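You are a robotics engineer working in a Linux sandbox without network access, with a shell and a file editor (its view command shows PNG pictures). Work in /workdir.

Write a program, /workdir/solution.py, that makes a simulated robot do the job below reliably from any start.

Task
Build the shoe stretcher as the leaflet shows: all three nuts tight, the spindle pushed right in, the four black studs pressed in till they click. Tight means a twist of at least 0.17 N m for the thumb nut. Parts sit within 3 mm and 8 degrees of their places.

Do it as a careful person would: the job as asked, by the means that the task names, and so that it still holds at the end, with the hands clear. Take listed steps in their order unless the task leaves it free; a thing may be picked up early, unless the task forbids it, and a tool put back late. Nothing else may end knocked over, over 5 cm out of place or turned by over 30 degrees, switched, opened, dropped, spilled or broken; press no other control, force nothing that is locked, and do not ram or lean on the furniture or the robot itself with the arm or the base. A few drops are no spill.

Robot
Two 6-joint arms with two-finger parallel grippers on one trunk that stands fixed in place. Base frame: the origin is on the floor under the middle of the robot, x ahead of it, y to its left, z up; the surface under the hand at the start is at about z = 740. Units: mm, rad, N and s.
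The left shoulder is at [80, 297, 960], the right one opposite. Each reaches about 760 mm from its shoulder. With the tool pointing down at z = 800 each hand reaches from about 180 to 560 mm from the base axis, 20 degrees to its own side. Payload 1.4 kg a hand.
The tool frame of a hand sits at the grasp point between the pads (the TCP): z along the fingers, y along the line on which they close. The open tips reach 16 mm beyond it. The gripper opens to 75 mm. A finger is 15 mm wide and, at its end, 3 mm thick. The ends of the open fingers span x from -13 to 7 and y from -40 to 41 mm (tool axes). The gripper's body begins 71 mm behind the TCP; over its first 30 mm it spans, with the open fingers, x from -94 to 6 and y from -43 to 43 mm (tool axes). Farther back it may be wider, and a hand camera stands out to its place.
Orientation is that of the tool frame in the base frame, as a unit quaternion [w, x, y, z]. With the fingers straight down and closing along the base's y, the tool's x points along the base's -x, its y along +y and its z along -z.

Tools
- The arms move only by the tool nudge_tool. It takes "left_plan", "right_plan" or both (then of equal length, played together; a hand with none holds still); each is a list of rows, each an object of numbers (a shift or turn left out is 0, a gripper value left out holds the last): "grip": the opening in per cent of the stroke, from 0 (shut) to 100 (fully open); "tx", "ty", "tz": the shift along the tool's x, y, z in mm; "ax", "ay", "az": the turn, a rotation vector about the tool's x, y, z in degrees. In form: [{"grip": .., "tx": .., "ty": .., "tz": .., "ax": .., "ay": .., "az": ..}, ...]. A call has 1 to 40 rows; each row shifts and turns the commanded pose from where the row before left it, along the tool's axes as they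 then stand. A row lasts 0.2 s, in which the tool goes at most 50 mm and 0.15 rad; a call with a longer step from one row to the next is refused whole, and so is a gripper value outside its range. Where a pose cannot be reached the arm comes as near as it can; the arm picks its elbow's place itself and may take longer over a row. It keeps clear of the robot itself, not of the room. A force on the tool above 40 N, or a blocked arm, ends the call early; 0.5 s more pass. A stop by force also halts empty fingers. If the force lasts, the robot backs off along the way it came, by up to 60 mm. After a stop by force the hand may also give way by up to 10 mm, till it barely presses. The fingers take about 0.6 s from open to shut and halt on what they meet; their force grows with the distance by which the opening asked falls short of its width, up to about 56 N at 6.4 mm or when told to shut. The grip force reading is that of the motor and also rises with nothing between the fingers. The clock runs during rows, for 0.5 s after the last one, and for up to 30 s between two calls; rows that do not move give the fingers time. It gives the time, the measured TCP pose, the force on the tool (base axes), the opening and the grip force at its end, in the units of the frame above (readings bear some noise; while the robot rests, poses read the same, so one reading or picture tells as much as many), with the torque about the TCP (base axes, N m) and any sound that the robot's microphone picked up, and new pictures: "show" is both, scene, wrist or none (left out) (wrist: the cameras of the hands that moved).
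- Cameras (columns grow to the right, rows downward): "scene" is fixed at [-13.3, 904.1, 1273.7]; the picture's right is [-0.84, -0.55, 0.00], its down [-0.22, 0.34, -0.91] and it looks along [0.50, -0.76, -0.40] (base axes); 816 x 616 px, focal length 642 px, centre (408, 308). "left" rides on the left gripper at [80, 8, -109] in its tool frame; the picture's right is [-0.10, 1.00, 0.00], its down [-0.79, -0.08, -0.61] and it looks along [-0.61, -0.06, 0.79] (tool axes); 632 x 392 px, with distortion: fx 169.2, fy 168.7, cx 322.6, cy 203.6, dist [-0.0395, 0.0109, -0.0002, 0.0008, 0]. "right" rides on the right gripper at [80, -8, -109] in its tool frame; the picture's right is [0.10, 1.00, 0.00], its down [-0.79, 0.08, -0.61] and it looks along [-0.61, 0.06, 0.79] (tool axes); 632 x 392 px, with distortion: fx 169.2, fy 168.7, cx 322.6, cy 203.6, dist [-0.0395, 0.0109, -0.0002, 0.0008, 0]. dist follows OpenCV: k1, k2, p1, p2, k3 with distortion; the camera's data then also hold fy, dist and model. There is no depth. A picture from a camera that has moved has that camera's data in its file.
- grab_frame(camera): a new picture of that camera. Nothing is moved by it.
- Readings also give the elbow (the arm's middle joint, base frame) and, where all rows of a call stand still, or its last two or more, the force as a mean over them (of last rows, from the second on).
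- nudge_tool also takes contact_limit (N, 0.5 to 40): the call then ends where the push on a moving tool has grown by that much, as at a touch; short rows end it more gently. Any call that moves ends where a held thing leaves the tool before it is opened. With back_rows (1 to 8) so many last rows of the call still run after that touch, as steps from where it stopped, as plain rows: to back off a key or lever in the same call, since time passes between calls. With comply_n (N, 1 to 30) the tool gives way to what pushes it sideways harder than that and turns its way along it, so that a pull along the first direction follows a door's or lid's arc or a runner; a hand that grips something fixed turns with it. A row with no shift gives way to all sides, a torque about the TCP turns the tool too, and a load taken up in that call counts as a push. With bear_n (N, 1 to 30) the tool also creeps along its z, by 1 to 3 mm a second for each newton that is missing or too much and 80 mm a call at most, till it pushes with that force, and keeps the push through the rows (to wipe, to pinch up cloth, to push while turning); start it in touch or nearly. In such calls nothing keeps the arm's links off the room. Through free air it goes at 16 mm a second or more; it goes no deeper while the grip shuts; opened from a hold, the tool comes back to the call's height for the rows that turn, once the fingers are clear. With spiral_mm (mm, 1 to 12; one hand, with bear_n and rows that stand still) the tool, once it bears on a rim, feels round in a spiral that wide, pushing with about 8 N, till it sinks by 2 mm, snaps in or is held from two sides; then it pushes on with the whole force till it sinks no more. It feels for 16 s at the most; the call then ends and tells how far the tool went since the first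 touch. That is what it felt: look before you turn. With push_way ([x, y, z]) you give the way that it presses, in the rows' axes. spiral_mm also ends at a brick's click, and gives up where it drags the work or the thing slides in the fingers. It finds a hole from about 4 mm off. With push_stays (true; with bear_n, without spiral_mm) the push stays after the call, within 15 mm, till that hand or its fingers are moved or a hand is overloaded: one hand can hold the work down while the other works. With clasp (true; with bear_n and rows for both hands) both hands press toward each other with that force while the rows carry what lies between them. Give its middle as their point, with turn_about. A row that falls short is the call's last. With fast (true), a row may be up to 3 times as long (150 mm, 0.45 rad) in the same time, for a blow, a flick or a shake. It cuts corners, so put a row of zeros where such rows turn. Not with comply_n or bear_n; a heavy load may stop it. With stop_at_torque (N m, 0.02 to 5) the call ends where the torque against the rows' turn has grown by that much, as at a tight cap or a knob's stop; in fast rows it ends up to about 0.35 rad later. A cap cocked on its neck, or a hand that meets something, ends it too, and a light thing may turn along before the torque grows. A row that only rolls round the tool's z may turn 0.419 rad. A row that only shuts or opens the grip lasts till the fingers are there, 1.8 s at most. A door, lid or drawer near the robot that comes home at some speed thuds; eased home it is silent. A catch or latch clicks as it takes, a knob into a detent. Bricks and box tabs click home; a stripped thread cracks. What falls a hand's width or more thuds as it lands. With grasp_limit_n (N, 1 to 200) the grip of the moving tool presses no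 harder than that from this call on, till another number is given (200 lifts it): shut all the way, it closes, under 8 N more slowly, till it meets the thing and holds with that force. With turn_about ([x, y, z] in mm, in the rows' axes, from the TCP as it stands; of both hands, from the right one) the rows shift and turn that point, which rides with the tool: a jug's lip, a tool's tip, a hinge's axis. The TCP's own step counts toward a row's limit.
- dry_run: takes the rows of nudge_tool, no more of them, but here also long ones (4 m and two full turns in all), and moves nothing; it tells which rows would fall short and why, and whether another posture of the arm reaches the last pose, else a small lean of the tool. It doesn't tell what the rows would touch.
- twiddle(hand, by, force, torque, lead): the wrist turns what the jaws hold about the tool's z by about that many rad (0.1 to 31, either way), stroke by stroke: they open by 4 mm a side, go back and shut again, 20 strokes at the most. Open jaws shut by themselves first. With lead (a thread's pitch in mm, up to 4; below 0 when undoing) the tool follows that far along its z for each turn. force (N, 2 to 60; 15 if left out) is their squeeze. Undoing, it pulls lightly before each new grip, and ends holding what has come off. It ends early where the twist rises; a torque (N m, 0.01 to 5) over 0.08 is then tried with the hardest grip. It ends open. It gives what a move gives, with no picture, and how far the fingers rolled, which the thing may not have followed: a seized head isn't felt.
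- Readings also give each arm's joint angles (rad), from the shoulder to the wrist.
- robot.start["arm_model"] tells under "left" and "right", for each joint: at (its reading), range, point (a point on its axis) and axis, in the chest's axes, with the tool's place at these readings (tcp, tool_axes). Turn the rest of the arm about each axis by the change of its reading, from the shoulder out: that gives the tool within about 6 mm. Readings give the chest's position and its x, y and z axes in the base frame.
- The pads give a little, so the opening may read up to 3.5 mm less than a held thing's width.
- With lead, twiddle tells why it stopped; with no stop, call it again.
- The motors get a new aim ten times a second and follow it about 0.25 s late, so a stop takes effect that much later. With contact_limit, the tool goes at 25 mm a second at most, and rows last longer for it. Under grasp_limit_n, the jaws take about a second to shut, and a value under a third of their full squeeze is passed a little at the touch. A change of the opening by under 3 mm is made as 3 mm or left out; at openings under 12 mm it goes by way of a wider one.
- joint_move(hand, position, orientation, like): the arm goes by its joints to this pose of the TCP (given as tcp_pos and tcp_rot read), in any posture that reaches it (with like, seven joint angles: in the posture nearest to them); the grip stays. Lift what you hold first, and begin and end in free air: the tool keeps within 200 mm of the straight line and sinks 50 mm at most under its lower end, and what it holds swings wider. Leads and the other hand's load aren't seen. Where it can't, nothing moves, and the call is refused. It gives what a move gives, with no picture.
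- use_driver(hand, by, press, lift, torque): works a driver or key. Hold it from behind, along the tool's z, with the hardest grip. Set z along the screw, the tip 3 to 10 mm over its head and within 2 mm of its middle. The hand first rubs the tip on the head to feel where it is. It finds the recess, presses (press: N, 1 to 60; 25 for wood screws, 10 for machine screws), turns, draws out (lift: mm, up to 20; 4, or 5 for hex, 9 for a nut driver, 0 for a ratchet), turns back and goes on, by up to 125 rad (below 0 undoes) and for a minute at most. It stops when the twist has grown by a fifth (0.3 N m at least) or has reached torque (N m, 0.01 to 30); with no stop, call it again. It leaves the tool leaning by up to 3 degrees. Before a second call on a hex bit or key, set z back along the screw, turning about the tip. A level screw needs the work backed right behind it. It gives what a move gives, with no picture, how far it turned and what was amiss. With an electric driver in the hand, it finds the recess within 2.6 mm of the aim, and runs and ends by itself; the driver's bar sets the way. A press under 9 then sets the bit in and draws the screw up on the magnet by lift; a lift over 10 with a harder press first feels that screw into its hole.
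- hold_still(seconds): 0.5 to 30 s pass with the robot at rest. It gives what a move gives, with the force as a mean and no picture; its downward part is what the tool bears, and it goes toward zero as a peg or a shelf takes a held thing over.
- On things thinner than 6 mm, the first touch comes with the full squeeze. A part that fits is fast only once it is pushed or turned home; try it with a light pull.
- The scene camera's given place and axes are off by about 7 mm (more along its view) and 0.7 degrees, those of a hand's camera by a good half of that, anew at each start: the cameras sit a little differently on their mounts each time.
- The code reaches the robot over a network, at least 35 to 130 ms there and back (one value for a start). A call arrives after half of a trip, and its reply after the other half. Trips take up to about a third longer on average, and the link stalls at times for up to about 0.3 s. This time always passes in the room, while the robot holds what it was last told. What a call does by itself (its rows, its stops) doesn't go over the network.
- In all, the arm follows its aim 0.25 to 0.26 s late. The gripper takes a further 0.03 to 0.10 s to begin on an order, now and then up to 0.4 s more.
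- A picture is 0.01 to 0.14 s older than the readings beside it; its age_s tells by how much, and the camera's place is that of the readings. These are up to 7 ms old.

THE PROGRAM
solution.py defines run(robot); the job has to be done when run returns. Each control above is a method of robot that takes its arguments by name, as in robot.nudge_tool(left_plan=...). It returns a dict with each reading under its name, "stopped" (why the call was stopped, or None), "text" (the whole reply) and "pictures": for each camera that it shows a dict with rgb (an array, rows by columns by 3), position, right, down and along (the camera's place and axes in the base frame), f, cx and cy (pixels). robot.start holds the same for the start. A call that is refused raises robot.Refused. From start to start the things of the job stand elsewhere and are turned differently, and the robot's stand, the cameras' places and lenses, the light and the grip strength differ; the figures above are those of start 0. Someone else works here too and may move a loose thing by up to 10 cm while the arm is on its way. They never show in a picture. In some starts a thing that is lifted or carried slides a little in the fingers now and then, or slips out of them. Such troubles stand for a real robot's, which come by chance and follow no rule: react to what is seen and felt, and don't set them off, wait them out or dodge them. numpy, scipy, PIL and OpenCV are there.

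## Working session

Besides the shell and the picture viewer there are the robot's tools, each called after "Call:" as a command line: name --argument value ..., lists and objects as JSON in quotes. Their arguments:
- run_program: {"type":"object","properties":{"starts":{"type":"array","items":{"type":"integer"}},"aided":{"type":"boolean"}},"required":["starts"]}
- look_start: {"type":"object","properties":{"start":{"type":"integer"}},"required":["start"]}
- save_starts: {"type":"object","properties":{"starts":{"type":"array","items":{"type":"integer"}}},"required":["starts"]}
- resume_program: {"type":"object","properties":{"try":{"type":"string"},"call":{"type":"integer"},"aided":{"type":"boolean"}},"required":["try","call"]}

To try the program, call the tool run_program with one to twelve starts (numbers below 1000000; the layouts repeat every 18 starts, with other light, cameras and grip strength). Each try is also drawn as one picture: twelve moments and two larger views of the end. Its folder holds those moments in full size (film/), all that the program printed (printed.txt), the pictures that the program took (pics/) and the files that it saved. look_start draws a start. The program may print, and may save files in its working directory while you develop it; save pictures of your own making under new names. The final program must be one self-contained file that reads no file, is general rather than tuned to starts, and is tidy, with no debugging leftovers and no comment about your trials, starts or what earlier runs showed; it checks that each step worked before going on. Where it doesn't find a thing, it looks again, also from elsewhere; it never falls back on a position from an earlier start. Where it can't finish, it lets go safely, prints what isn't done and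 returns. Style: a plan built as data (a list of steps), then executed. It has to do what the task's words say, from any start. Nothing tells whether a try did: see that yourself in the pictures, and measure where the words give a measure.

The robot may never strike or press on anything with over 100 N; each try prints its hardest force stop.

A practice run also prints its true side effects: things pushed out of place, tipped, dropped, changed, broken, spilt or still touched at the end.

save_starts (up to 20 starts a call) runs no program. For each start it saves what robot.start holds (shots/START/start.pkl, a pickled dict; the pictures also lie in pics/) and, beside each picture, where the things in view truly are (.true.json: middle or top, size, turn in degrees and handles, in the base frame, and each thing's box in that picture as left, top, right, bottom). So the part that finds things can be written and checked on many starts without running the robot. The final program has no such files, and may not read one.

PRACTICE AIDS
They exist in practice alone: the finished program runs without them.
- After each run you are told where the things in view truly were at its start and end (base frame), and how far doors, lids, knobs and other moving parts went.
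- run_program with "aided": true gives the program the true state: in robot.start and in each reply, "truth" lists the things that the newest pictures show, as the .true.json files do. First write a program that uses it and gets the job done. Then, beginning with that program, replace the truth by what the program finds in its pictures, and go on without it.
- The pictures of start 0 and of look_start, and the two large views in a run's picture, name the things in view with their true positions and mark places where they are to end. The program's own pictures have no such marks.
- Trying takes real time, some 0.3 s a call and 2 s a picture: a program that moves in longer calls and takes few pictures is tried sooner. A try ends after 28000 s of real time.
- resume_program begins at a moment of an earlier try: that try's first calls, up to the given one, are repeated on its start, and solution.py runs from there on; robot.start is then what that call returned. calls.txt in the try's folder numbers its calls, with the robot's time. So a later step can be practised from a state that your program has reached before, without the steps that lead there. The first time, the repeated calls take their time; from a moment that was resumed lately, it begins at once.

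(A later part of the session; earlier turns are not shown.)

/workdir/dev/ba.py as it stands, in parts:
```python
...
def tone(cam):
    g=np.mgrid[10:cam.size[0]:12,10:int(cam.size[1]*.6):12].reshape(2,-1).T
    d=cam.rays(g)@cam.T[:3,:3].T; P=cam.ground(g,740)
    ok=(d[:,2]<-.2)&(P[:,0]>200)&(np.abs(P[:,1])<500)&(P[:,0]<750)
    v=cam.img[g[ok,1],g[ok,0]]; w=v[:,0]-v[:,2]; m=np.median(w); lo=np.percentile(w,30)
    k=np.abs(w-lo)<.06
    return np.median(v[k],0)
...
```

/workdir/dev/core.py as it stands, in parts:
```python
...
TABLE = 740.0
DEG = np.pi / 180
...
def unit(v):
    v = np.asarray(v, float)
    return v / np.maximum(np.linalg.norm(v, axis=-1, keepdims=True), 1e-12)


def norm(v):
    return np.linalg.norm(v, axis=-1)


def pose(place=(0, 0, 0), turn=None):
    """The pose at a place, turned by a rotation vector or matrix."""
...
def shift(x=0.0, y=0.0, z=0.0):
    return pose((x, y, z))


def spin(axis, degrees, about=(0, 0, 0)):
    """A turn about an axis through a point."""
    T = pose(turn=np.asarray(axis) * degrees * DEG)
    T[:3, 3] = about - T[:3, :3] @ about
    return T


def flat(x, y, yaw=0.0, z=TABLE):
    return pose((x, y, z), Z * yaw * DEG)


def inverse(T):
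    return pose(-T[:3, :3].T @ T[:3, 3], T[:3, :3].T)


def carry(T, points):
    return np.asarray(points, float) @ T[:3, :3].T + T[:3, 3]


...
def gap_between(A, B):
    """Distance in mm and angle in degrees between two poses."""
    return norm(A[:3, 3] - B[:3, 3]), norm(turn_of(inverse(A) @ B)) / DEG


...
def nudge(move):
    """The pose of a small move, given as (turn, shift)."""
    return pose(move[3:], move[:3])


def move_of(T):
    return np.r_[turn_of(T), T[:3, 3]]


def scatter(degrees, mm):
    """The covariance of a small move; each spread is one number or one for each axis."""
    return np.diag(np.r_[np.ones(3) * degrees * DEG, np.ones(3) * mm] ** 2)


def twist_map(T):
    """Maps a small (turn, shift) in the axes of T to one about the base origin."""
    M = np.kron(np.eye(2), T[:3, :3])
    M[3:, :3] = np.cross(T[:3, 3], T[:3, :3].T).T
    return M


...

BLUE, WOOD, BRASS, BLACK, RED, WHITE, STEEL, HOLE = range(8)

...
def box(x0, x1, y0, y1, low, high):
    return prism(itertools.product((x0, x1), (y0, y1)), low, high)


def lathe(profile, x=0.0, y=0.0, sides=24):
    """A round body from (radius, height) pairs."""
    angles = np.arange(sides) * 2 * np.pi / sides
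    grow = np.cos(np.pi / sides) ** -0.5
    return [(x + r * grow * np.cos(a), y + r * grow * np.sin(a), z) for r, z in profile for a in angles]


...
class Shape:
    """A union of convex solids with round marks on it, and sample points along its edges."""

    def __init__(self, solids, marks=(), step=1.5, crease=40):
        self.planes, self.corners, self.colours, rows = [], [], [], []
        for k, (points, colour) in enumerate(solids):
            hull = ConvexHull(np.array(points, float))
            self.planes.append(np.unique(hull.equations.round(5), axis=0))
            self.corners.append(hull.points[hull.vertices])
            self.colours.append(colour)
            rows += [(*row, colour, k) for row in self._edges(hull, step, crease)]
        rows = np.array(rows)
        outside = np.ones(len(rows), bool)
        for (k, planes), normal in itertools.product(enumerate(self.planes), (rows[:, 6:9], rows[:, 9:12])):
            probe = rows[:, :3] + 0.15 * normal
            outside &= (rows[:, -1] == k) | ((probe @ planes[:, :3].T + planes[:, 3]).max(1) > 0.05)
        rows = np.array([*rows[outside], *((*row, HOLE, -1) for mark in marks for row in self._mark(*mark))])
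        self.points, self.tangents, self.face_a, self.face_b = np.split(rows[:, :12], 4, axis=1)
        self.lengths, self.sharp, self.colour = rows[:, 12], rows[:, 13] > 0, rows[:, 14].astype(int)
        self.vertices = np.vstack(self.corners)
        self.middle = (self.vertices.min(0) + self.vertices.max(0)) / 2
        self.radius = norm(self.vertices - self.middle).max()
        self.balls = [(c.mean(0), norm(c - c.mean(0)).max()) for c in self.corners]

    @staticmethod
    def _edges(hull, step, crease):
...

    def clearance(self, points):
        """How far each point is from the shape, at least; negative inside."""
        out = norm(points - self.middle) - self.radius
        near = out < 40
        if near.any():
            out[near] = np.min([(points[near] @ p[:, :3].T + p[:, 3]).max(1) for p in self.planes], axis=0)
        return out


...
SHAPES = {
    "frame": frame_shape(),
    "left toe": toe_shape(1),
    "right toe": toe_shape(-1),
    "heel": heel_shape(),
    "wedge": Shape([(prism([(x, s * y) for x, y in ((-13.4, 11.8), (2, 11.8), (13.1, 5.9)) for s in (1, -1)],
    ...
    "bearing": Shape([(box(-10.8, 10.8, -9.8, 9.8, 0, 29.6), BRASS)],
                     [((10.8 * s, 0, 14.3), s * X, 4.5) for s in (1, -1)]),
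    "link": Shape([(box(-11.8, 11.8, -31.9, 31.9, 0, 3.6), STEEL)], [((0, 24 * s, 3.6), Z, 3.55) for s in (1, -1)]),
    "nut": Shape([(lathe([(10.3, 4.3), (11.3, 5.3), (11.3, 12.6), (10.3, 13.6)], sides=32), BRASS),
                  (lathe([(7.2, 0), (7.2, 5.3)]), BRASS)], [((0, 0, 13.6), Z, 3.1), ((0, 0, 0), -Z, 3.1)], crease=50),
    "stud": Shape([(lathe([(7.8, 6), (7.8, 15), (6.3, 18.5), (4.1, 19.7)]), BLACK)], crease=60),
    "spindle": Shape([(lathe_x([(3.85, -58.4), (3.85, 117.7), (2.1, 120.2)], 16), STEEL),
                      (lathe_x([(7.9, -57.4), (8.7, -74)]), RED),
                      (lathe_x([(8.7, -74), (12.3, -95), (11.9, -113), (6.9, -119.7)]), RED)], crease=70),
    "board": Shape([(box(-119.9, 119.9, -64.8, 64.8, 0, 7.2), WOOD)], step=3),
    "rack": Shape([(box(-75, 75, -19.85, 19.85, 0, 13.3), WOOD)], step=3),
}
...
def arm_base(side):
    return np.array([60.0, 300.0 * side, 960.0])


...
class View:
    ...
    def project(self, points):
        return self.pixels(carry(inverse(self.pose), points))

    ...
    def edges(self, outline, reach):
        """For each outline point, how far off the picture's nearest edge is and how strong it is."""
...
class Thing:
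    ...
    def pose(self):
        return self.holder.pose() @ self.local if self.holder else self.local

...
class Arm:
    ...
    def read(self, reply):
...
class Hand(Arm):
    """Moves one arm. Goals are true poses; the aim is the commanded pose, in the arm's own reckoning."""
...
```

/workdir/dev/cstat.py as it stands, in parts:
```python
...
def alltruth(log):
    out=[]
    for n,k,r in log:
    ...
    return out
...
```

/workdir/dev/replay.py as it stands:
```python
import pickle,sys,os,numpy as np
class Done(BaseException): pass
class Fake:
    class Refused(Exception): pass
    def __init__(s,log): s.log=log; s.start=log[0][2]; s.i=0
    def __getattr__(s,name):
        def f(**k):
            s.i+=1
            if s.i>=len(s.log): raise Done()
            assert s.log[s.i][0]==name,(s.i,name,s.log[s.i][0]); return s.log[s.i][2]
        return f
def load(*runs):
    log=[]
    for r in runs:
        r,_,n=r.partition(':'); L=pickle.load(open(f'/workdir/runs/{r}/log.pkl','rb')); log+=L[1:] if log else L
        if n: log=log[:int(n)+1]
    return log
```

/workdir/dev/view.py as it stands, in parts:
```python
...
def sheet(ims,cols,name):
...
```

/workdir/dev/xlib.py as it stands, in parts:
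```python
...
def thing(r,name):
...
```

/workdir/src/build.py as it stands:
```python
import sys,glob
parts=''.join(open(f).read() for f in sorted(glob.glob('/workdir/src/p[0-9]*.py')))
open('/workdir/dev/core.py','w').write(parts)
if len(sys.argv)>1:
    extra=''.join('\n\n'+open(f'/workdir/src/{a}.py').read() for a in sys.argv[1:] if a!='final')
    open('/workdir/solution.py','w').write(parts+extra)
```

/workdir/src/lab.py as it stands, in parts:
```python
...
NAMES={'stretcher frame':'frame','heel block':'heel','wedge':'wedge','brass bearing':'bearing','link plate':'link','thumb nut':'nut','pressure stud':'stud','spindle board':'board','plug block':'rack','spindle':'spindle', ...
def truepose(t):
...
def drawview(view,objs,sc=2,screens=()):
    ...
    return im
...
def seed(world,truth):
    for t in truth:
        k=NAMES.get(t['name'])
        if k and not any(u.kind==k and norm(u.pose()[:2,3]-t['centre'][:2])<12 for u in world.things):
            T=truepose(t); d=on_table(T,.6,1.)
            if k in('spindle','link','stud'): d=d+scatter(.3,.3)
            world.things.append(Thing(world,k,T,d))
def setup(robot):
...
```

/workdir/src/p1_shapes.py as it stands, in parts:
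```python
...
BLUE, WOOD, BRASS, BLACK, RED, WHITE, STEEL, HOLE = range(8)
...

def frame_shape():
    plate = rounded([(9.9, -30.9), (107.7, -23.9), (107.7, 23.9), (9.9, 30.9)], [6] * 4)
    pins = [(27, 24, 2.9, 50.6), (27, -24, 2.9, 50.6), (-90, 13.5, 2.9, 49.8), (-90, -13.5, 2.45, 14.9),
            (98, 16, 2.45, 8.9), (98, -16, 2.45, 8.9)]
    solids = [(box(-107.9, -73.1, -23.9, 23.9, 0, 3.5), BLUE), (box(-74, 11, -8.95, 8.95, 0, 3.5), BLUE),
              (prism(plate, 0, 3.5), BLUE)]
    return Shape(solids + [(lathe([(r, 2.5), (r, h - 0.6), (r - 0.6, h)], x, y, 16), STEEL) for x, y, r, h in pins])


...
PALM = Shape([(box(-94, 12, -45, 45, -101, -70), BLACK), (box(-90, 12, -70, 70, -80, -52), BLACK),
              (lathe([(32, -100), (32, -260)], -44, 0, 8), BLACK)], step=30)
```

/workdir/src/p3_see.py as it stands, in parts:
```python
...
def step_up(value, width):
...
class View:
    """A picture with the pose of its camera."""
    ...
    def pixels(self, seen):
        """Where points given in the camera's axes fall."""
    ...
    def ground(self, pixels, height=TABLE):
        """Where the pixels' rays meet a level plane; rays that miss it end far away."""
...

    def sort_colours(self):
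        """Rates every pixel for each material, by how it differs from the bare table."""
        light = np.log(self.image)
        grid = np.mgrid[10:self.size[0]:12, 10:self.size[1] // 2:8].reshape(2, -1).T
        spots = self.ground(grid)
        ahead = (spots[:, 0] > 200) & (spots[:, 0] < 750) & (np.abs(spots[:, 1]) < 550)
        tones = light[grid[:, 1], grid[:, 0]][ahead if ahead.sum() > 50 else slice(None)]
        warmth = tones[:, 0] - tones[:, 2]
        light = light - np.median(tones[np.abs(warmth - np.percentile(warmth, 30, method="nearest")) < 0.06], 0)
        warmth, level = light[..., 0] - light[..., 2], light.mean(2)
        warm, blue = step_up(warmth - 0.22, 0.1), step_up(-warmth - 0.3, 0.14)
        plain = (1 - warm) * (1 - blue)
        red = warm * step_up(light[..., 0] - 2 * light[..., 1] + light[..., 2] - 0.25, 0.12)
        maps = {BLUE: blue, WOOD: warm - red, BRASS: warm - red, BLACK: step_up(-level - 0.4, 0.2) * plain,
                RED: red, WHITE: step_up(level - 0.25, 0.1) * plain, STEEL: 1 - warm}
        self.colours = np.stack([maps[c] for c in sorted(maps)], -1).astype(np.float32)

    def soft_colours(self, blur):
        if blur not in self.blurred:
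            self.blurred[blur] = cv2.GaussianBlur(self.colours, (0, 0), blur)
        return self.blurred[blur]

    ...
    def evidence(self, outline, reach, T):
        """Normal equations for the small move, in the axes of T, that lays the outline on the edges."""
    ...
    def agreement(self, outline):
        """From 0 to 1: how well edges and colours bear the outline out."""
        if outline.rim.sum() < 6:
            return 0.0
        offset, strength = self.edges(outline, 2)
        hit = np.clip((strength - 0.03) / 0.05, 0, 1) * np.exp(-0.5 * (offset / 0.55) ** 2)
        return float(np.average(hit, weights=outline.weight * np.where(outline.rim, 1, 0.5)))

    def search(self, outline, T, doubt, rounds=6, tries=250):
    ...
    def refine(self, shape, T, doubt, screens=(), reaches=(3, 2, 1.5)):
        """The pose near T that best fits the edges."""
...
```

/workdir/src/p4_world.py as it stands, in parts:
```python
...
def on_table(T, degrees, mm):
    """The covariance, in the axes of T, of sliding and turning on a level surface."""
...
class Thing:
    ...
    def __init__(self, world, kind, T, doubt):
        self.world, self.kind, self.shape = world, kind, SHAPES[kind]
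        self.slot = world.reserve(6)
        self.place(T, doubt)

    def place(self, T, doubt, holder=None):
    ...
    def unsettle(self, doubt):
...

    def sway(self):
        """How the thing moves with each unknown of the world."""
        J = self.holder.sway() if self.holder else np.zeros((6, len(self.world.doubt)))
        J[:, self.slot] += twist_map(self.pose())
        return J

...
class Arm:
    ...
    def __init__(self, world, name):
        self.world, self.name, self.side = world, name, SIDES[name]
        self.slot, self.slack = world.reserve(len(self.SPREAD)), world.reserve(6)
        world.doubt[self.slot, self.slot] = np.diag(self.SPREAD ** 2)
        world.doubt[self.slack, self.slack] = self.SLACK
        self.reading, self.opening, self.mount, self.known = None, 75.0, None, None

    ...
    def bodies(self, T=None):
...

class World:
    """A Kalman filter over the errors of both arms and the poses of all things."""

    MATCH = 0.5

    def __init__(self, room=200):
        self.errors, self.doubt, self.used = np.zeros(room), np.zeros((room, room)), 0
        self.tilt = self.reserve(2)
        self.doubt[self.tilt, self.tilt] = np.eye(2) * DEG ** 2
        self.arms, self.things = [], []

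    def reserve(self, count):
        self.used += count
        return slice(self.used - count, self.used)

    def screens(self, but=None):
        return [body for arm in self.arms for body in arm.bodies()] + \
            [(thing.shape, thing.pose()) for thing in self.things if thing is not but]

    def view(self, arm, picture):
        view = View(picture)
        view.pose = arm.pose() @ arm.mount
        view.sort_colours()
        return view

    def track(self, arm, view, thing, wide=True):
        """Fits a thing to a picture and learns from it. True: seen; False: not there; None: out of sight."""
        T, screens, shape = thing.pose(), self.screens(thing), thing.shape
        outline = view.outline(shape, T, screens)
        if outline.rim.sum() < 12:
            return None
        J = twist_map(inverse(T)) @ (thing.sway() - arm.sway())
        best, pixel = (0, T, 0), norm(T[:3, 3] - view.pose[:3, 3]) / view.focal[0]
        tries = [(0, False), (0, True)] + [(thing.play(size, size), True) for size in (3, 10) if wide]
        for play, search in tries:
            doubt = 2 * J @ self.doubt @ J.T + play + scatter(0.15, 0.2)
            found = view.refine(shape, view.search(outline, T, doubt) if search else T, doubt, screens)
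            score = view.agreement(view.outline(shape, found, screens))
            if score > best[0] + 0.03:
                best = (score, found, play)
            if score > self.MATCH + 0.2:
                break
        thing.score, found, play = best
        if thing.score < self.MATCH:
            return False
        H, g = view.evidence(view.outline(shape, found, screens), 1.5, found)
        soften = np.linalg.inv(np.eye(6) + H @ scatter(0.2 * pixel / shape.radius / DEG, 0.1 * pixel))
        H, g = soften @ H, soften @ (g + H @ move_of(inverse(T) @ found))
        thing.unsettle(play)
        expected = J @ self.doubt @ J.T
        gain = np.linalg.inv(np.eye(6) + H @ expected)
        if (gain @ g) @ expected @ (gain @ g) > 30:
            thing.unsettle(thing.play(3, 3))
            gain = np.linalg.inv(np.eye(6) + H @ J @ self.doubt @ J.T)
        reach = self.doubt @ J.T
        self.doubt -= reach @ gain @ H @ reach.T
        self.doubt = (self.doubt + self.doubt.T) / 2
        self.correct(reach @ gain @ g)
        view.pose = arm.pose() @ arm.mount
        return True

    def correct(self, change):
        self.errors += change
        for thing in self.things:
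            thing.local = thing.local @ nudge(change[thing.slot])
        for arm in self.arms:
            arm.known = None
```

View /workdir/w/a.png

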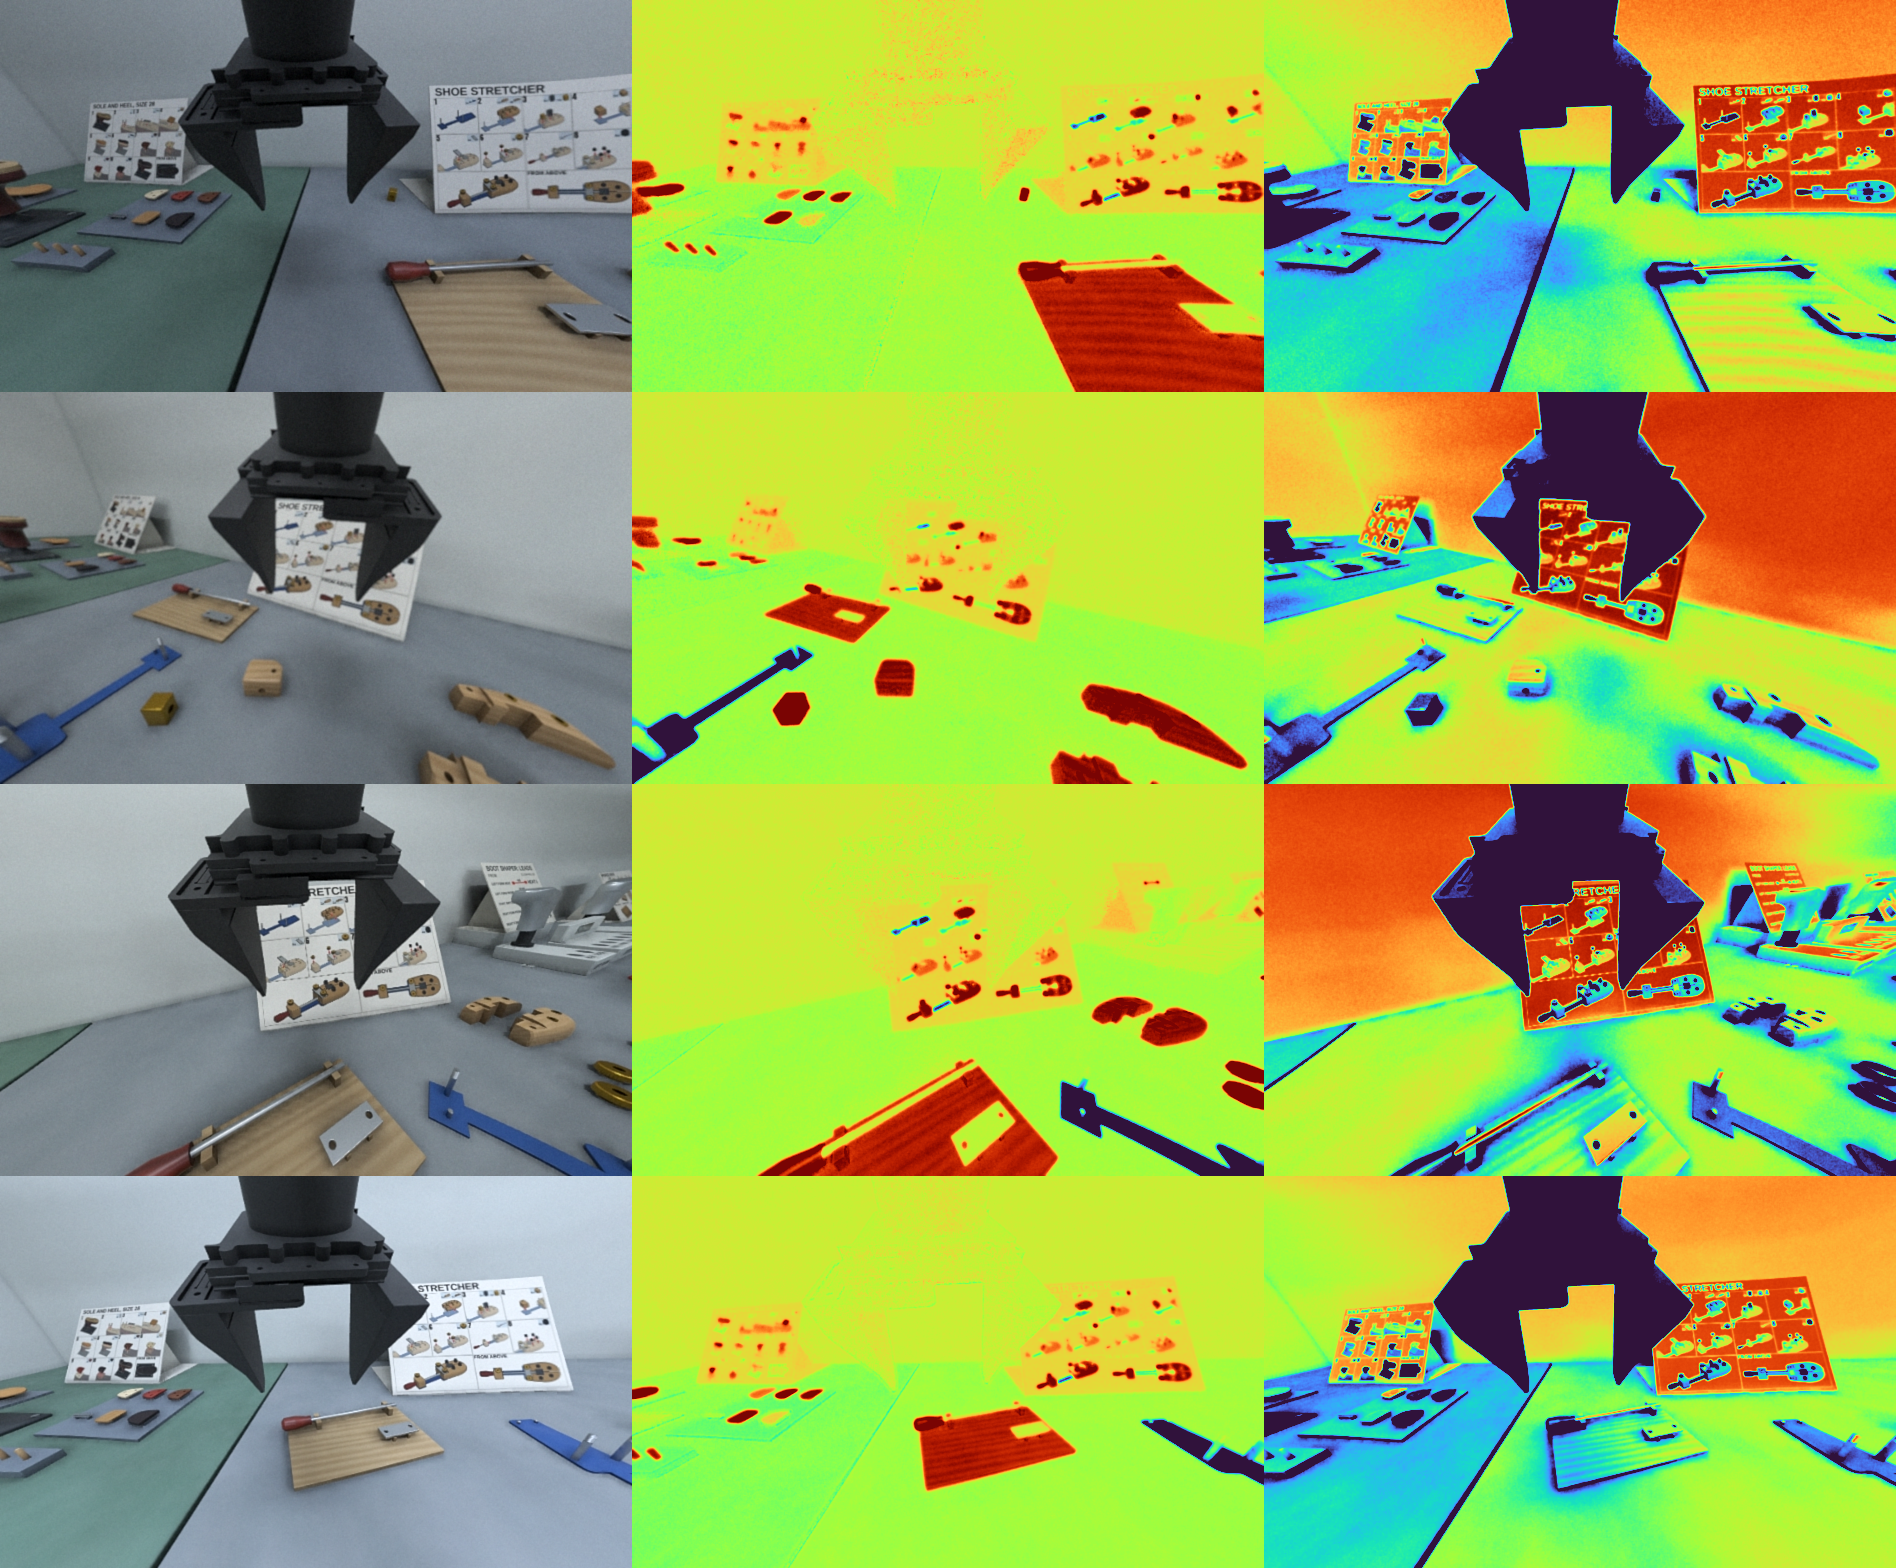

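```bash
cd /workdir/src; python - <<'E'
import re
s=open('p1_shapes.py').read()
s=s.replace("BLUE, WOOD, BRASS, BLACK, RED, WHITE, STEEL, HOLE = range(8)","BLUE, WOOD, BRASS, BLACK, RED, WHITE, STEEL, BARE, HOLE = range(9)")
s=s.replace('''    """A union of convex solids with round marks on it, and sample points along its edges."""

    def __init__(self, solids, marks=(), step=1.5, crease=40):
''','''    """A union of convex solids with round marks on it, and sample points along its edges."""

    def __init__(self, solids, marks=(), step=1.5, crease=40, axis=None, twofold=False):
        self.axis, self.twofold = axis, twofold
''')
s=s.replace('''        self.balls = [(c.mean(0), norm(c - c.mean(0)).max()) for c in self.corners]
''','''        self.balls = [(c.mean(0), norm(c - c.mean(0)).max()) for c in self.corners]
        self.probes = self.points[np.unique((self.points / 4).round(), axis=0, return_index=True)[1]]
''')
s=s.replace('''    def clearance(self, points):''','''    def rests(self):
        """The ways in which it can lie on the table, as poses with its middle over the origin."""
        planes = np.unique(ConvexHull(self.vertices).equations.round(4), axis=0)
        heights = -planes[:, :3] @ self.middle - planes[:, 3]
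        exits = heights / np.maximum(planes[:, :3] @ planes[:, :3].T, 1e-6)
        downs = [-Z]
        for i in np.argsort(heights):
            down = planes[i, :3]
            apart = np.arccos(np.clip(np.array(downs) @ down, -1, 1)) if self.axis is None else \\
                np.abs(np.arccos(np.array(downs) @ self.axis) - np.arccos(down @ self.axis))
            if exits[i].min() > heights[i] - 0.02 and apart.min() > (50 if self.axis is None else 25) * DEG:
                downs.append(down)
        turns = [pose(turn=Rotation.align_vectors([-Z], [down])[0].as_matrix()) for down in downs]
        return [shift(*-carry(T, self.middle)[:2], -carry(T, self.vertices)[:, 2].min()) @ T for T in turns]

    def alike(self, A, B):
        """Pose A, or the pose that looks the same and is nearest to B."""
        if self.axis is not None:
            own = A[:3, :3].T @ B[:3, :3] @ self.axis
            return B @ pose(turn=Rotation.align_vectors([self.axis], [own])[0].as_matrix()) @ \\
                shift(*A[:3, :3].T @ (A[:3, 3] - B[:3, 3]))
        return A @ spin(Z, 180) if self.twofold and A[:3, 0] @ B[:3, 0] < 0 else A

    def clearance(self, points):''')
s=s.replace('''[((10.8 * s, 0, 14.3), s * X, 4.5) for s in (1, -1)]),''','''[((10.8 * s, 0, 14.3), s * X, 4.5) for s in (1, -1)], twofold=True),''')
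s=s.replace('''    "link": Shape([(box(-11.8, 11.8, -31.9, 31.9, 0, 3.6), STEEL)], [((0, 24 * s, 3.6), Z, 3.55) for s in (1, -1)]),''',
'''    "link": Shape([(box(-11.8, 11.8, -31.9, 31.9, 0, 3.6), STEEL)],
                  [((0, 24 * s, 3.6), Z, 3.55) for s in (1, -1)], twofold=True),''')
s=s.replace('''(lathe([(7.2, 0), (7.2, 5.3)]), BRASS)], [((0, 0, 13.6), Z, 3.1), ((0, 0, 0), -Z, 3.1)], crease=50),''','''(lathe([(7.2, 0), (7.2, 5.3)]), BRASS)],
                 [((0, 0, 13.6), Z, 3.1), ((0, 0, 0), -Z, 3.1)], crease=50, axis=Z),''')
s=s.replace('''(4.1, 19.7)]), BLACK)], crease=60),''','''(4.1, 19.7)]), BLACK),
                   (lathe([(2.4, 0), (2.4, 7)], sides=12), BLACK)], crease=60, axis=Z),''')
s=s.replace('''(6.9, -119.7)]), RED)], crease=70),''','''(6.9, -119.7)]), RED)],
                     crease=70, axis=X),''')
s=s.replace('''0, 7.2), WOOD)], step=3),''','''0, 7.2), WOOD)], step=3, twofold=True),''')
s=s.replace('''0, 13.3), WOOD)], step=3),''','''0, 13.3), WOOD)], step=3, twofold=True),
    "leaflet": Shape([([(x, y + back, z) for x in (-210, 210) for y, z in ((0, 0), (135, 265)) for back in (0, 60)],
                       WHITE)], step=8),''')
open('p1_shapes.py','w').write(s)
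E
python build.py; cd ../dev; export OMP_NUM_THREADS=1 OPENBLAS_NUM_THREADS=1; python - <<'E'
from core import *
import scipy; print(scipy.__version__)
np.set_printoptions(precision=2,suppress=True,linewidth=200)
for k,s in SHAPES.items(): print(k,len(s.probes),[(T[2,:3],carry(T,s.middle)[2].round(1)) for T in s.rests()])
E
```

```text
1.16.1
frame 540 [(array([0., 0., 1.]), np.float64(25.3)), (array([ 0.01,  0.  , -1.  ]), np.float64(25.1)), (array([ 0.05,  0.99, -0.09]), np.float64(27.5)), (array([ 0.05, -0.99, -0.09]), np.float64(27.5))]
left toe 623 [(array([0., 0., 1.]), np.float64(18.4)), (array([-0.11,  0.03, -0.99]), np.float64(16.0)), (array([0.09, 1.  , 0.  ]), np.float64(19.8)), (array([1., 0., 0.]), np.float64(66.0))]
right toe 623 [(array([0., 0., 1.]), np.float64(18.4)), (array([-0.11, -0.03, -0.99]), np.float64(16.0)), (array([ 0.09, -1.  ,  0.  ]), np.float64(19.8)), (array([1., 0., 0.]), np.float64(66.0))]
heel 211 [(array([0., 0., 1.]), np.float64(16.6)), (array([-0.,  0., -1.]), np.float64(16.6)), (array([1., 0., 0.]), np.float64(17.6)), (array([-1.,  0.,  0.]), np.float64(17.6)), (array([ 0.32, -0.95,  0.  ]), np.float64(24.1)), (array([0., 1., 0.]), np.float64(24.6))]
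wedge 110 [(array([0., 0., 1.]), np.float64(19.6)), (array([-0.47, -0.88,  0.  ]), np.float64(11.4)), (array([-0.47,  0.88,  0.  ]), np.float64(11.4)), (array([1., 0., 0.]), np.float64(13.3)), (array([-1.,  0.,  0.]), np.float64(13.3)), (array([-0.,  0., -1.]), np.float64(19.6))]
bearing 80 [(array([0., 0., 1.]), np.float64(14.8)), (array([0., 1., 0.]), np.float64(9.8)), (array([ 0., -1.,  0.]), np.float64(9.8)), (array([-1.,  0.,  0.]), np.float64(10.8)), (array([1., 0., 0.]), np.float64(10.8)), (array([-0.,  0., -1.]), np.float64(14.8))]
link 104 [(array([0., 0., 1.]), np.float64(1.8)), (array([-0.,  0., -1.]), np.float64(1.8)), (array([1., 0., 0.]), np.float64(11.8)), (array([-1.,  0.,  0.]), np.float64(11.8)), (array([0., 1., 0.]), np.float64(31.9)), (array([ 0., -1.,  0.]), np.float64(31.9))]
nut 98 [(array([0., 0., 1.]), np.float64(6.8)), (array([-0.,  0., -1.]), np.float64(6.8)), (array([ 0.78, -0.1 ,  0.61]), np.float64(9.8)), (array([ 0.29, -0.96,  0.  ]), np.float64(11.3))]
stud 69 [(array([0., 0., 1.]), np.float64(9.8)), (array([0.99, 0.13, 0.  ]), np.float64(7.8)), (array([0.29, 0.69, 0.67]), np.float64(8.4)), (array([-0.,  0., -1.]), np.float64(9.8)), (array([ 0.29, -0.38, -0.88]), np.float64(10.6))]
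spindle 705 [(array([0., 0., 1.]), np.float64(12.4)), (array([1., 0., 0.]), np.float64(120.0)), (array([-1.,  0.,  0.]), np.float64(120.0))]
board 372 [(array([0., 0., 1.]), np.float64(3.6)), (array([-0.,  0., -1.]), np.float64(3.6)), (array([0., 1., 0.]), np.float64(64.8)), (array([ 0., -1.,  0.]), np.float64(64.8)), (array([1., 0., 0.]), np.float64(119.9)), (array([-1.,  0.,  0.]), np.float64(119.9))]
rack 200 [(array([0., 0., 1.]), np.float64(6.6)), (array([-0.,  0., -1.]), np.float64(6.7)), (array([0., 1., 0.]), np.float64(19.8)), (array([ 0., -1.,  0.]), np.float64(19.8)), (array([1., 0., 0.]), np.float64(75.0)), (array([-1.,  0.,  0.]), np.float64(75.0))]
leaflet 388 [(array([0., 0., 1.]), np.float64(132.5)), (array([ 0.  ,  0.89, -0.45]), np.float64(26.7)), (array([ 0.  , -0.89,  0.45]), np.float64(26.7)), (array([1., 0., 0.]), np.float64(210.0)), (array([-1.,  0.,  0.]), np.float64(210.0))]
```

```bash
cd /workdir/src; python - <<'E'
s=open('p1_shapes.py').read()
a=s.index('    def rests(self):'); b=s.index('    def clearance(self, points):')
c=s.index('def frame_shape')
s=s[:a]+'''    def twins(self):
        """The turns that leave it as it is."""
        if self.axis is not None:
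            return [spin(self.axis, angle) for angle in range(0, 360, 15)]
        return [spin(Z, angle) for angle in ((0, 180) if self.twofold else (0,))]

    def alike(self, A, B):
        """Of the poses that look the same as A, the nearest to B."""
        if self.axis is not None:
            *vector, scalar = Rotation.from_matrix(A[:3, :3].T @ B[:3, :3]).as_quat()
            return A @ spin(self.axis, 2 * np.arctan2(self.axis @ vector, scalar) / DEG)
        return min((A @ twin for twin in self.twins()), key=lambda T: gap_between(T, B)[1])

    def lying(self, up):
        """Its pose on a level surface, with its middle over the origin and this direction of its own upward."""
        T = pose(turn=Rotation.align_vectors([Z], [unit(up)])[0].as_matrix())
        return shift(*-carry(T, self.middle)[:2], -carry(T, self.vertices)[:, 2].min()) @ T


'''+s[c:]
s=s.replace('''              (lathe([(32, -100), (32, -260)], -44, 0, 8), BLACK)], step=30)''','''              (lathe([(32, -100), (32, -260)], -44, 0, 8), BLACK)], step=10)
CAMERA = Shape([(box(70, 112, -24, 24, -146, -96), BLACK), (box(-12, 70, -8, 8, -150, -118), BLACK)], step=10)
SIX_WAYS = (Z, X, -X, Y, -Y, -Z)
LOOKS = {
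    "board": (WOOD, [Z]),
    "frame": (BLUE, [Z]),
    "rack": (WOOD, [Z]),
    "left toe": (WOOD, [Z, (0.09, 1, 0), -Y, (-0.11, 0, -1)]),
    "right toe": (WOOD, [Z, (0.09, -1, 0), Y, (-0.11, 0, -1)]),
    "heel": (WOOD, SIX_WAYS),
    "wedge": (BLACK, SIX_WAYS),
    "bearing": (BRASS, [Z, X, Y]),
    "nut": (BRASS, [Z, -Z, X, (0.79, 0, 0.61)]),
    "stud": (BLACK, [X, (0.75, 0, 0.66), -Z]),
    "spindle": (RED, [(-0.04, 0, 1)]),
    "link": (STEEL, [Z]),
}
HOLDERS = {
    "board": [("link", flat(70.1, -16.8, 90, 18)), ("spindle", shift(-9, 44.4, 24))],
    "rack": [("stud", shift(x, 0, 8)) for x in (-54, -18, 18, 54)],
}''')
open('p1_shapes.py','w').write(s)

s=open('p3_see.py').read()
a=s.index('    def sort_colours(self):'); b=s.index('    def soft_colours')
s=s[:a]+'''    def table_tone(self, known=None):
        """The colour of the bare table, as logarithms; a known tone picks the pixels that show it."""
        grid = np.mgrid[10:self.size[0]:12, 10:self.size[1] // 2:6].reshape(2, -1).T
        tones = np.log(self.image[grid[:, 1], grid[:, 0]])
        if known is None:
            ahead = tones[(np.abs(self.ground(grid)[:, :2] - (600, 0)) < (200, 330)).all(1)]
            ahead = ahead[ahead.mean(1) > np.median(ahead.mean(1)) - 0.25]
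            known = ahead[np.argsort(ahead[:, 0] - ahead[:, 2])[len(ahead) // 4]]
        bare = (np.ptp(tones - known, axis=1) < 0.06) & (np.abs((tones - known).mean(1)) < 0.35)
        return np.median(tones[bare], 0) if bare.sum() > 100 else known

    def sort_colours(self, tone):
        """Rates every pixel for each material, by how it differs from the table's tone."""
        r, g, b = np.moveaxis(np.log(self.image) - self.table_tone(tone), 2, 0).astype(np.float32)
        warmth, flush, level = r - b, r - 2 * g + b, (r + g + b) / 3
        warm, blue = step_up(warmth - 0.24, 0.08), step_up(-warmth - 0.3, 0.14)
        red, brass = warm * step_up(flush - 0.2, 0.1), warm * step_up(-flush - 0.24, 0.08)
        black = step_up(-level - 0.38, 0.14) * step_up(0.3 - np.abs(warmth), 0.06)
        maps = {BLUE: blue, WOOD: warm - red - brass, BRASS: brass, BLACK: black, RED: red, STEEL: 1 - warm,
                WHITE: step_up(level - 0.2, 0.08) * step_up(0.08 - np.abs(warmth - 0.14), 0.02),
                BARE: step_up(0.055 - np.hypot(warmth, flush), 0.015) * step_up(0.38 - np.abs(level), 0.05)}
        self.colours = np.stack([maps[c] for c in sorted(maps)], -1)

'''+s[b:]
s=s.replace('''        return float(np.average(hit, weights=outline.weight * np.where(outline.rim, 1, 0.5)))
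''','''        spots = np.rint(outline.pixels - 1.3 * outline.normals).astype(int)[outline.rim]
        filled = self.colours[spots[:, 1], spots[:, 0], outline.colour[outline.rim]].mean()
        return float(np.average(hit, weights=outline.weight * np.where(outline.rim, 1, 0.5)) * min(1, filled / 0.6))
''')
s=s.rstrip('\n')+'''

    def patches(self, shape, T, colour=None):
        """The convex pieces of the shape's silhouette, as corner pixels."""
        seen = [carry(inverse(self.pose) @ T, corners) for corners, own in zip(shape.corners, shape.colours)
                if colour is None or (own == STEEL) == (colour == STEEL)]
        return [cv2.convexHull(self.pixels(s[s[:, 2] > 10]).astype(np.float32)) for s in seen if (s[:, 2] > 10).sum() > 2]

    def guesses(self, kind, ups, field, blob, height):
        """Poses on a level surface in which the silhouette covers much of a blob and little else, best first."""
        shape, colour, found = SHAPES[kind], LOOKS[kind][0], []
        centre = np.mean([c.mean(0) for c, own in zip(shape.corners, shape.colours) if own == colour], axis=0)
        for up in ups:
            rest, ring = shape.lying(up), []
            level = height + carry(rest, centre)[2]
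            spot = self.ground(blob.mean(0), level)[0]
            upright = abs(unit(up) @ (Z if shape.axis is None else shape.axis)) > 0.99
            span = 360 if not upright else 1 if shape.axis is not None else 180 if shape.twofold else 360
            for yaw in range(0, span, 12):
                T = flat(*spot[:2], yaw, height) @ shift(*-carry(rest, centre)[:2]) @ rest
                gain, step = slide(self.patches(shape, T, colour), field, blob)
                ring.append((gain, shift(*self.ground(blob.mean(0) + step, level)[0] - spot) @ T))
                if gain is None:
                    break
            else:
                found += [(gain, T) for k, (gain, T) in enumerate(ring)
                          if gain > 0 and gain >= max(ring[k - 1][0], ring[(k + 1) % len(ring)][0])]
        return sorted(found, key=lambda guess: -guess[0])


def paint(patches, size, origin=0.0, scale=1.0):
    mask = np.zeros(np.array(size, int)[::-1], np.uint8)
    for patch in patches:
        cv2.fillConvexPoly(mask, np.rint(np.clip((patch - origin) * scale, -5e3, 5e3) * 8).astype(np.int32), 1, shift=3)
    return mask


def slide(patches, field, blob):
    """Slides a silhouette over a blob: the best sum of the field under it, and the step to there."""
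    corners = np.vstack(patches or [[(0, 0)]]).reshape(-1, 2)
    low, extent = corners.min(0), np.ptp(corners, axis=0)
    if not 0.12 < extent.prod() / (np.ptp(blob, axis=0) + 1).prod() < 12 or extent.max() > 600:
        return None, 0
    scale = min(2.0, 36 / extent.max())
    inner = paint(patches, 2 * extent * scale + 6, low - 1.5 / scale, 2 * scale).astype(np.float32)
    inner = cv2.erode(inner, None, borderValue=0) / 2 + inner / 2
    inner = np.pad(cv2.resize(inner[:len(inner) // 2 * 2, :inner.shape[1] // 2 * 2], None, fx=0.5, fy=0.5), 1)
    template = inner - 0.5 * (cv2.dilate(inner, np.ones((5, 5))) - cv2.dilate(inner, None))
    margin = 0.5 * extent + 4 / scale
    origin, size = blob.min(0) - margin, (np.ptp(blob, axis=0) + 2 * margin) * scale + 2
    window = cv2.warpAffine(field, np.c_[np.eye(2), -origin] * scale, size.astype(int).tolist())
    _, _, _, (x, y) = cv2.minMaxLoc(cv2.matchTemplate(window, template, cv2.TM_CCORR))
    gain = (window[y:y + inner.shape[0], x:x + inner.shape[1]] * inner).sum()
    return gain / scale ** 2 * (gain > 0.5 * inner.sum()), origin + (np.array([x, y]) + 2.25) / scale - low
'''
open('p3_see.py','w').write(s)
E
cat > /tmp/edit4.py <<'E'
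s=open('/workdir/src/p4_world.py').read()
s=s.replace('''        self.slot = world.reserve(6)
        self.place(T, doubt)
''','''        self.slot = world.spare.pop() if world.spare else world.reserve(6)
        self.score, self.credit = 0.0, 0.0
        self.place(T, doubt)
        world.things.append(self)
''')
s=s.replace('''    def sway(self):
        """How the thing''','''    def middle(self):
        return carry(self.pose(), self.shape.middle)

    def sway(self):
        """How the thing''')
s=s.replace("self.reading, self.opening, self.mount, self.known = None, 75.0, None, None","self.reading, self.opening, self.mount, self.tone, self.known = None, 75.0, None, None, None")
a=s.index('class World:')
s=s[:a]+'''class World:
    """A Kalman filter over the errors of both arms and the poses of all things."""

    MATCH, FIND = 0.5, 0.62

    def __init__(self):
        self.errors, self.doubt, self.spare = np.zeros(0), np.zeros((0, 0)), []
        self.arms, self.things = [], []
        self.tilt = self.reserve(2)
        self.doubt[self.tilt, self.tilt] = np.eye(2) * DEG ** 2

    def reserve(self, count):
        self.errors, self.doubt = np.pad(self.errors, (0, count)), np.pad(self.doubt, (0, count))
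        for arm in self.arms:
            arm.known = None
        return slice(len(self.errors) - count, len(self.errors))

    def forget(self, thing):
        self.things.remove(thing)
        self.spare.append(thing.slot)

    def screens(self, but=None):
        return [body for arm in self.arms for body in arm.bodies()] + \\
            [(thing.shape, thing.pose()) for thing in self.things if thing is not but]

    def view(self, arm, picture):
        view = View(picture)
        view.pose = arm.pose() @ arm.mount
        if arm.tone is None:
            arm.tone = view.table_tone()
        view.sort_colours(arm.tone)
        return view

    def track(self, arm, view, thing, wide=True):
        """Fits a thing to a picture and learns from it. True: seen; False: not there; None: out of sight."""
        T, screens, shape = thing.pose(), self.screens(thing), thing.shape
        outline = view.outline(shape, T, screens)
        if outline.rim.sum() < 12:
            return None
        J = twist_map(inverse(T)) @ (thing.sway() - arm.sway())
        best = (0, T, 0)
        tries = [(0, False), (0, True)] + [(thing.play(size, size), True) for size in (3, 10) if wide]
        for play, search in tries:
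            doubt = 2 * J @ self.doubt @ J.T + play + scatter(0.15, 0.2)
            found = view.refine(shape, view.search(outline, T, doubt) if search else T, doubt, screens)
            score = view.agreement(view.outline(shape, found, screens))
            if score > best[0] + 0.03:
                best = (score, found, play)
            if score > self.MATCH + 0.2:
                break
        thing.score, found, play = best
        if thing.score < self.MATCH:
            return False
        thing.unsettle(play)
        self.learn(arm, view, thing, found)
        return True

    def learn(self, arm, view, thing, found):
        """Takes in that the picture shows a thing at the pose found."""
        T, shape = thing.pose(), thing.shape
        J = twist_map(inverse(T)) @ (thing.sway() - arm.sway())
        pixel = norm(T[:3, 3] - view.pose[:3, 3]) / view.focal[0]
        H, g = view.evidence(view.outline(shape, found, self.screens(thing)), 1.5, found)
        soften = np.linalg.inv(np.eye(6) + H @ scatter(0.2 * pixel / shape.radius / DEG, 0.1 * pixel))
        H, g = soften @ H, soften @ (g + H @ move_of(inverse(T) @ found))
        expected = J @ self.doubt @ J.T
        gain = np.linalg.inv(np.eye(6) + H @ expected)
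        if (gain @ g) @ expected @ (gain @ g) > 30:
            thing.unsettle(thing.play(3, 3))
            gain = np.linalg.inv(np.eye(6) + H @ J @ self.doubt @ J.T)
        reach = self.doubt @ J.T
        self.doubt -= reach @ gain @ H @ reach.T
        self.doubt = (self.doubt + self.doubt.T) / 2
        change = reach @ gain @ g
        self.errors += change
        for other in self.things:
            other.local = other.local @ nudge(change[other.slot])
        for other in self.arms:
            other.known = None
        view.pose = arm.pose() @ arm.mount

    def discover(self, arm, view, kinds, settled, fallen=False, area=None):
        """What the picture shows of these kinds besides the settled things: (score, kind, pose) for each blob."""
        taken = paint([p for t in settled for p in view.patches(t.shape, t.pose())], view.size)
        free = 1 - cv2.dilate(taken, None)
        screens = [body for a in self.arms for body in a.bodies()] + [(t.shape, t.pose()) for t in settled]
        for colour in sorted({LOOKS[kind][0] for kind in kinds}):
            own = view.colours[..., colour]
            vague = view.colours[..., [c for c in (BLACK, BRASS, RED) if c != colour]].sum(2)
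            field = np.clip(2 * own - 1 + vague, -1, 1) * free
            mask = cv2.morphologyEx((own > 0.5) * free, cv2.MORPH_OPEN, np.ones((3, 3)))
            count, labels, stats, middles = cv2.connectedComponentsWithStats(mask)
            for k in range(1, count):
                spot = view.ground(middles[k], TABLE + 12)[0]
                if stats[k, 4] < 12 or not within_reach(spot) or (area and norm(spot[:2] - area[0][:2]) > area[1]):
                    continue
                blob = np.argwhere(labels == k)[:, ::-1]
                around = cv2.dilate((labels == k).astype(np.uint8), np.ones((9, 9))) > cv2.dilate(mask, np.ones((5, 5)))
                if view.colours[around, BARE].mean() < 0.2:
                    continue
                fits = []
                for kind in (kind for kind in kinds if LOOKS[kind][0] == colour):
                    guesses = view.guesses(kind, LOOKS[kind][1][:None if fallen else 1], field, blob, TABLE)
                    fits += [(gain, kind, T) for gain, T in guesses[:6] if gain > 0.8 * guesses[0][0]]
                fits = [self.try_out(arm, view, kind, T, screens) for _, kind, T in fits]
                if fits:
                    yield max(fits, key=lambda fit: fit[0])

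    def try_out(self, arm, view, kind, T, screens):
        shape, J = SHAPES[kind], twist_map(inverse(T)) @ arm.sway()
        doubt = J @ self.doubt @ J.T + on_table(T, 6, 0.03 * shape.radius + 2) + scatter(0.15, 0.2)
        T = view.refine(shape, view.search(view.outline(shape, T, screens), T, doubt, 4, 150), doubt, screens)
        return view.agreement(view.outline(shape, T, screens)), kind, T


def within_reach(spot):
    return spot[0] > 170 and abs(spot[1]) < 650 and min(norm((spot - arm_base(side))[:2]) for side in (1, -1)) < 800
'''
open('/workdir/src/p4_world.py','w').write(s)
E
python /tmp/edit4.py; sed -i 's/world.things.append(Thing(world,k,T,d))/Thing(world,k,T,d)/' lab.py; python build.py; cd ../dev; cat > det1.py <<'E'
from cstat import *
import sys
KN=[k for k in LOOKS if k not in('stud','link','spindle')]
for s in map(int,sys.argv[1:]):
    log=load(f'018_start{s}'); fk=Fake(log); w=World(); L,R=Hand(w,'left',fk),Hand(w,'right',fk); w.arms=[L,R]
    tr=[(NAMES[t['name']],truepose(t)) for t in alltruth(log) if t['name'] in NAMES]; t0=time.time()
    for i in (4,5,2,9,10,7):
        r=log[i+1][2]
        for a in w.arms: a.read(r)
        a=[a for a in w.arms if a.name in r['pictures']][0]; v=w.view(a,r['pictures'][a.name]); o=''
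        for sc,k,T in w.discover(a,v,KN,[]):
            k2,T2=min(((k2,T2) for k2,T2 in tr if k2 in KN),key=lambda x:norm(x[1][:2,3]-T[:2,3])-25*(x[0]==k))
            d,an=gap_between(SHAPES[k].alike(T,T2),T2); good=k==k2 and d<70 and an<20
            o+=f' {k[:5]}{sc:.2f}'+('' if good else f'[{k2[:5]} {d:.0f} {an:.0f}]')
        print(s,i,o)
    print(time.time()-t0)
E
export OMP_NUM_THREADS=1 OPENBLAS_NUM_THREADS=1; python det1.py 0 1 2 7
```

```text
0 4  frame0.75 heel0.34[rack 45 90] right0.26[board 31 169] right0.91 left 0.74 nut0.78 nut0.81 nut0.33[beari 20 0]
0 5  heel0.89 rack0.37[board 63 2] heel0.31[left  43 82] beari0.34[beari 24 53]
0 2  frame0.79 rack0.90 heel0.95 rack0.74[board 70 2] right0.85 heel0.36[right 53 34] nut0.82 nut0.77
0 9  rack0.96 heel0.42[right 38 117] left 0.27[left  76 106] heel0.94 nut0.87 nut0.98 nut0.94 wedge0.87
0 10  right0.80 right0.81 heel0.52 rack0.29[board 82 2] nut0.92 nut0.92 nut0.92 nut0.40[beari 36 0] wedge0.72
0 7  rack0.89 heel0.41[frame 142 176] right0.69 nut0.76 nut0.85 wedge0.44[rack 76 31] wedge0.86[nut 192 86]
5.622499942779541
1 4  right0.20[board 50 173] heel0.83 right0.83 left 0.76 beari0.75 nut0.71
1 5  rack0.33[board 47 6]
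1 2  rack0.31[board 53 4] heel0.84 right0.83 left 0.76 beari0.94 nut0.72
1 9  right0.77 left 0.73 heel0.82 heel0.41[heel 125 132] nut0.95 beari0.69 wedge0.47[beari 199 122] wedge0.71
1 10  heel0.21[left  38 103] heel0.87 rack0.43[board 74 5] beari0.40
1 7  rack0.93 right0.80 heel0.54 right0.32[board 61 38] left 0.58 nut0.83 nut0.47[beari 26 1]
5.055296182632446
2 4  rack0.44[board 39 2] rack0.39[board 40 3] right0.81 heel0.32[left  14 93] nut0.34 nut0.36
2 5  heel0.26[board 33 92]
2 2  heel0.82 rack0.50[board 65 3] heel0.42[right 20 158] rack0.46[board 45 2] beari0.66 nut0.36 nut0.39
2 9  right0.87 right0.40 rack0.38[board 46 1] heel0.92 nut0.97 nut0.97 beari0.85 wedge0.89
2 10  heel0.26[left  45 94] right0.20[board 63 166]
2 7  rack0.83 rack0.53[board 81 1] right0.81 heel0.32[right 46 78] nut0.87 nut0.95 nut0.91
5.228848934173584
7 4  rack0.44[board 48 3] heel0.39[rack 32 87] heel0.64 left 0.56[right 59 173] heel0.59[left  62 88] nut0.70 nut0.54[beari 53 0]
7 5  heel0.28[board 116 5] nut0.38[beari 40 0]
7 2  board0.76 board0.74 heel0.58 right0.38[right 100 8] heel0.45[left  101 24] nut0.73 nut0.51[nut 87 1] nut0.68[right 42 1] wedge0.79
7 9  heel0.41[rack 58 92] right0.84 left 0.83 rack0.43[board 60 4] nut0.97 nut0.74 nut0.80 wedge0.89
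7 10  right0.71 board0.81 left 0.85 heel0.92 nut0.83 wedge0.68[wedge 32 117]
7 7  frame0.74 rack0.94 rack0.50[board 66 2] heel0.91 right0.93 nut0.94 nut0.35[beari 17 0]
5.812421798706055<string>:843: RuntimeWarning: Mean of empty slice.
numpy/_core/_methods.py:144: RuntimeWarning: invalid value encountered in divide
  ret = ret.dtype.type(ret / rcount)
```

```bash
cd /workdir/dev; cat > det2.py <<'E'
from cstat import *
from view import sheet
import sys
KN=[k for k in LOOKS if k not in('stud','link','spindle')]; ims=[]
for arg in sys.argv[1:]:
    s,i=map(int,arg.split(':'))
    log=load(f'018_start{s}'); fk=Fake(log); w=World(); L,R=Hand(w,'left',fk),Hand(w,'right',fk); w.arms=[L,R]
    for j in (4,9,i):
        r=log[j+1][2]
        for a in w.arms: a.read(r)
        a=[a for a in w.arms if a.name in r['pictures']][0]; v=w.view(a,r['pictures'][a.name])
    f=list(w.discover(a,v,KN,[])); im=drawview(v,[(SHAPES[k],T) for _,k,T in f])[::-1,::-1].copy()
    for sc,k,T in f:
        p=(v.size-v.project(T[:3,3]))*2; cv2.putText(im,f'{k} {sc:.2f}',(int(p[0]),int(p[1])+25),0,.5,(0,0,255),1)
    ims.append(im[200:,130:1130] if 0 else im[220:])
sheet(ims,1,'../w/a.png')
E
export OMP_NUM_THREADS=1 OPENBLAS_NUM_THREADS=1; python det2.py 0:7 1:9 2:2
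```

```text
<string>:843: RuntimeWarning: Mean of empty slice.
numpy/_core/_methods.py:144: RuntimeWarning: invalid value encountered in divide
  ret = ret.dtype.type(ret / rcount)
```

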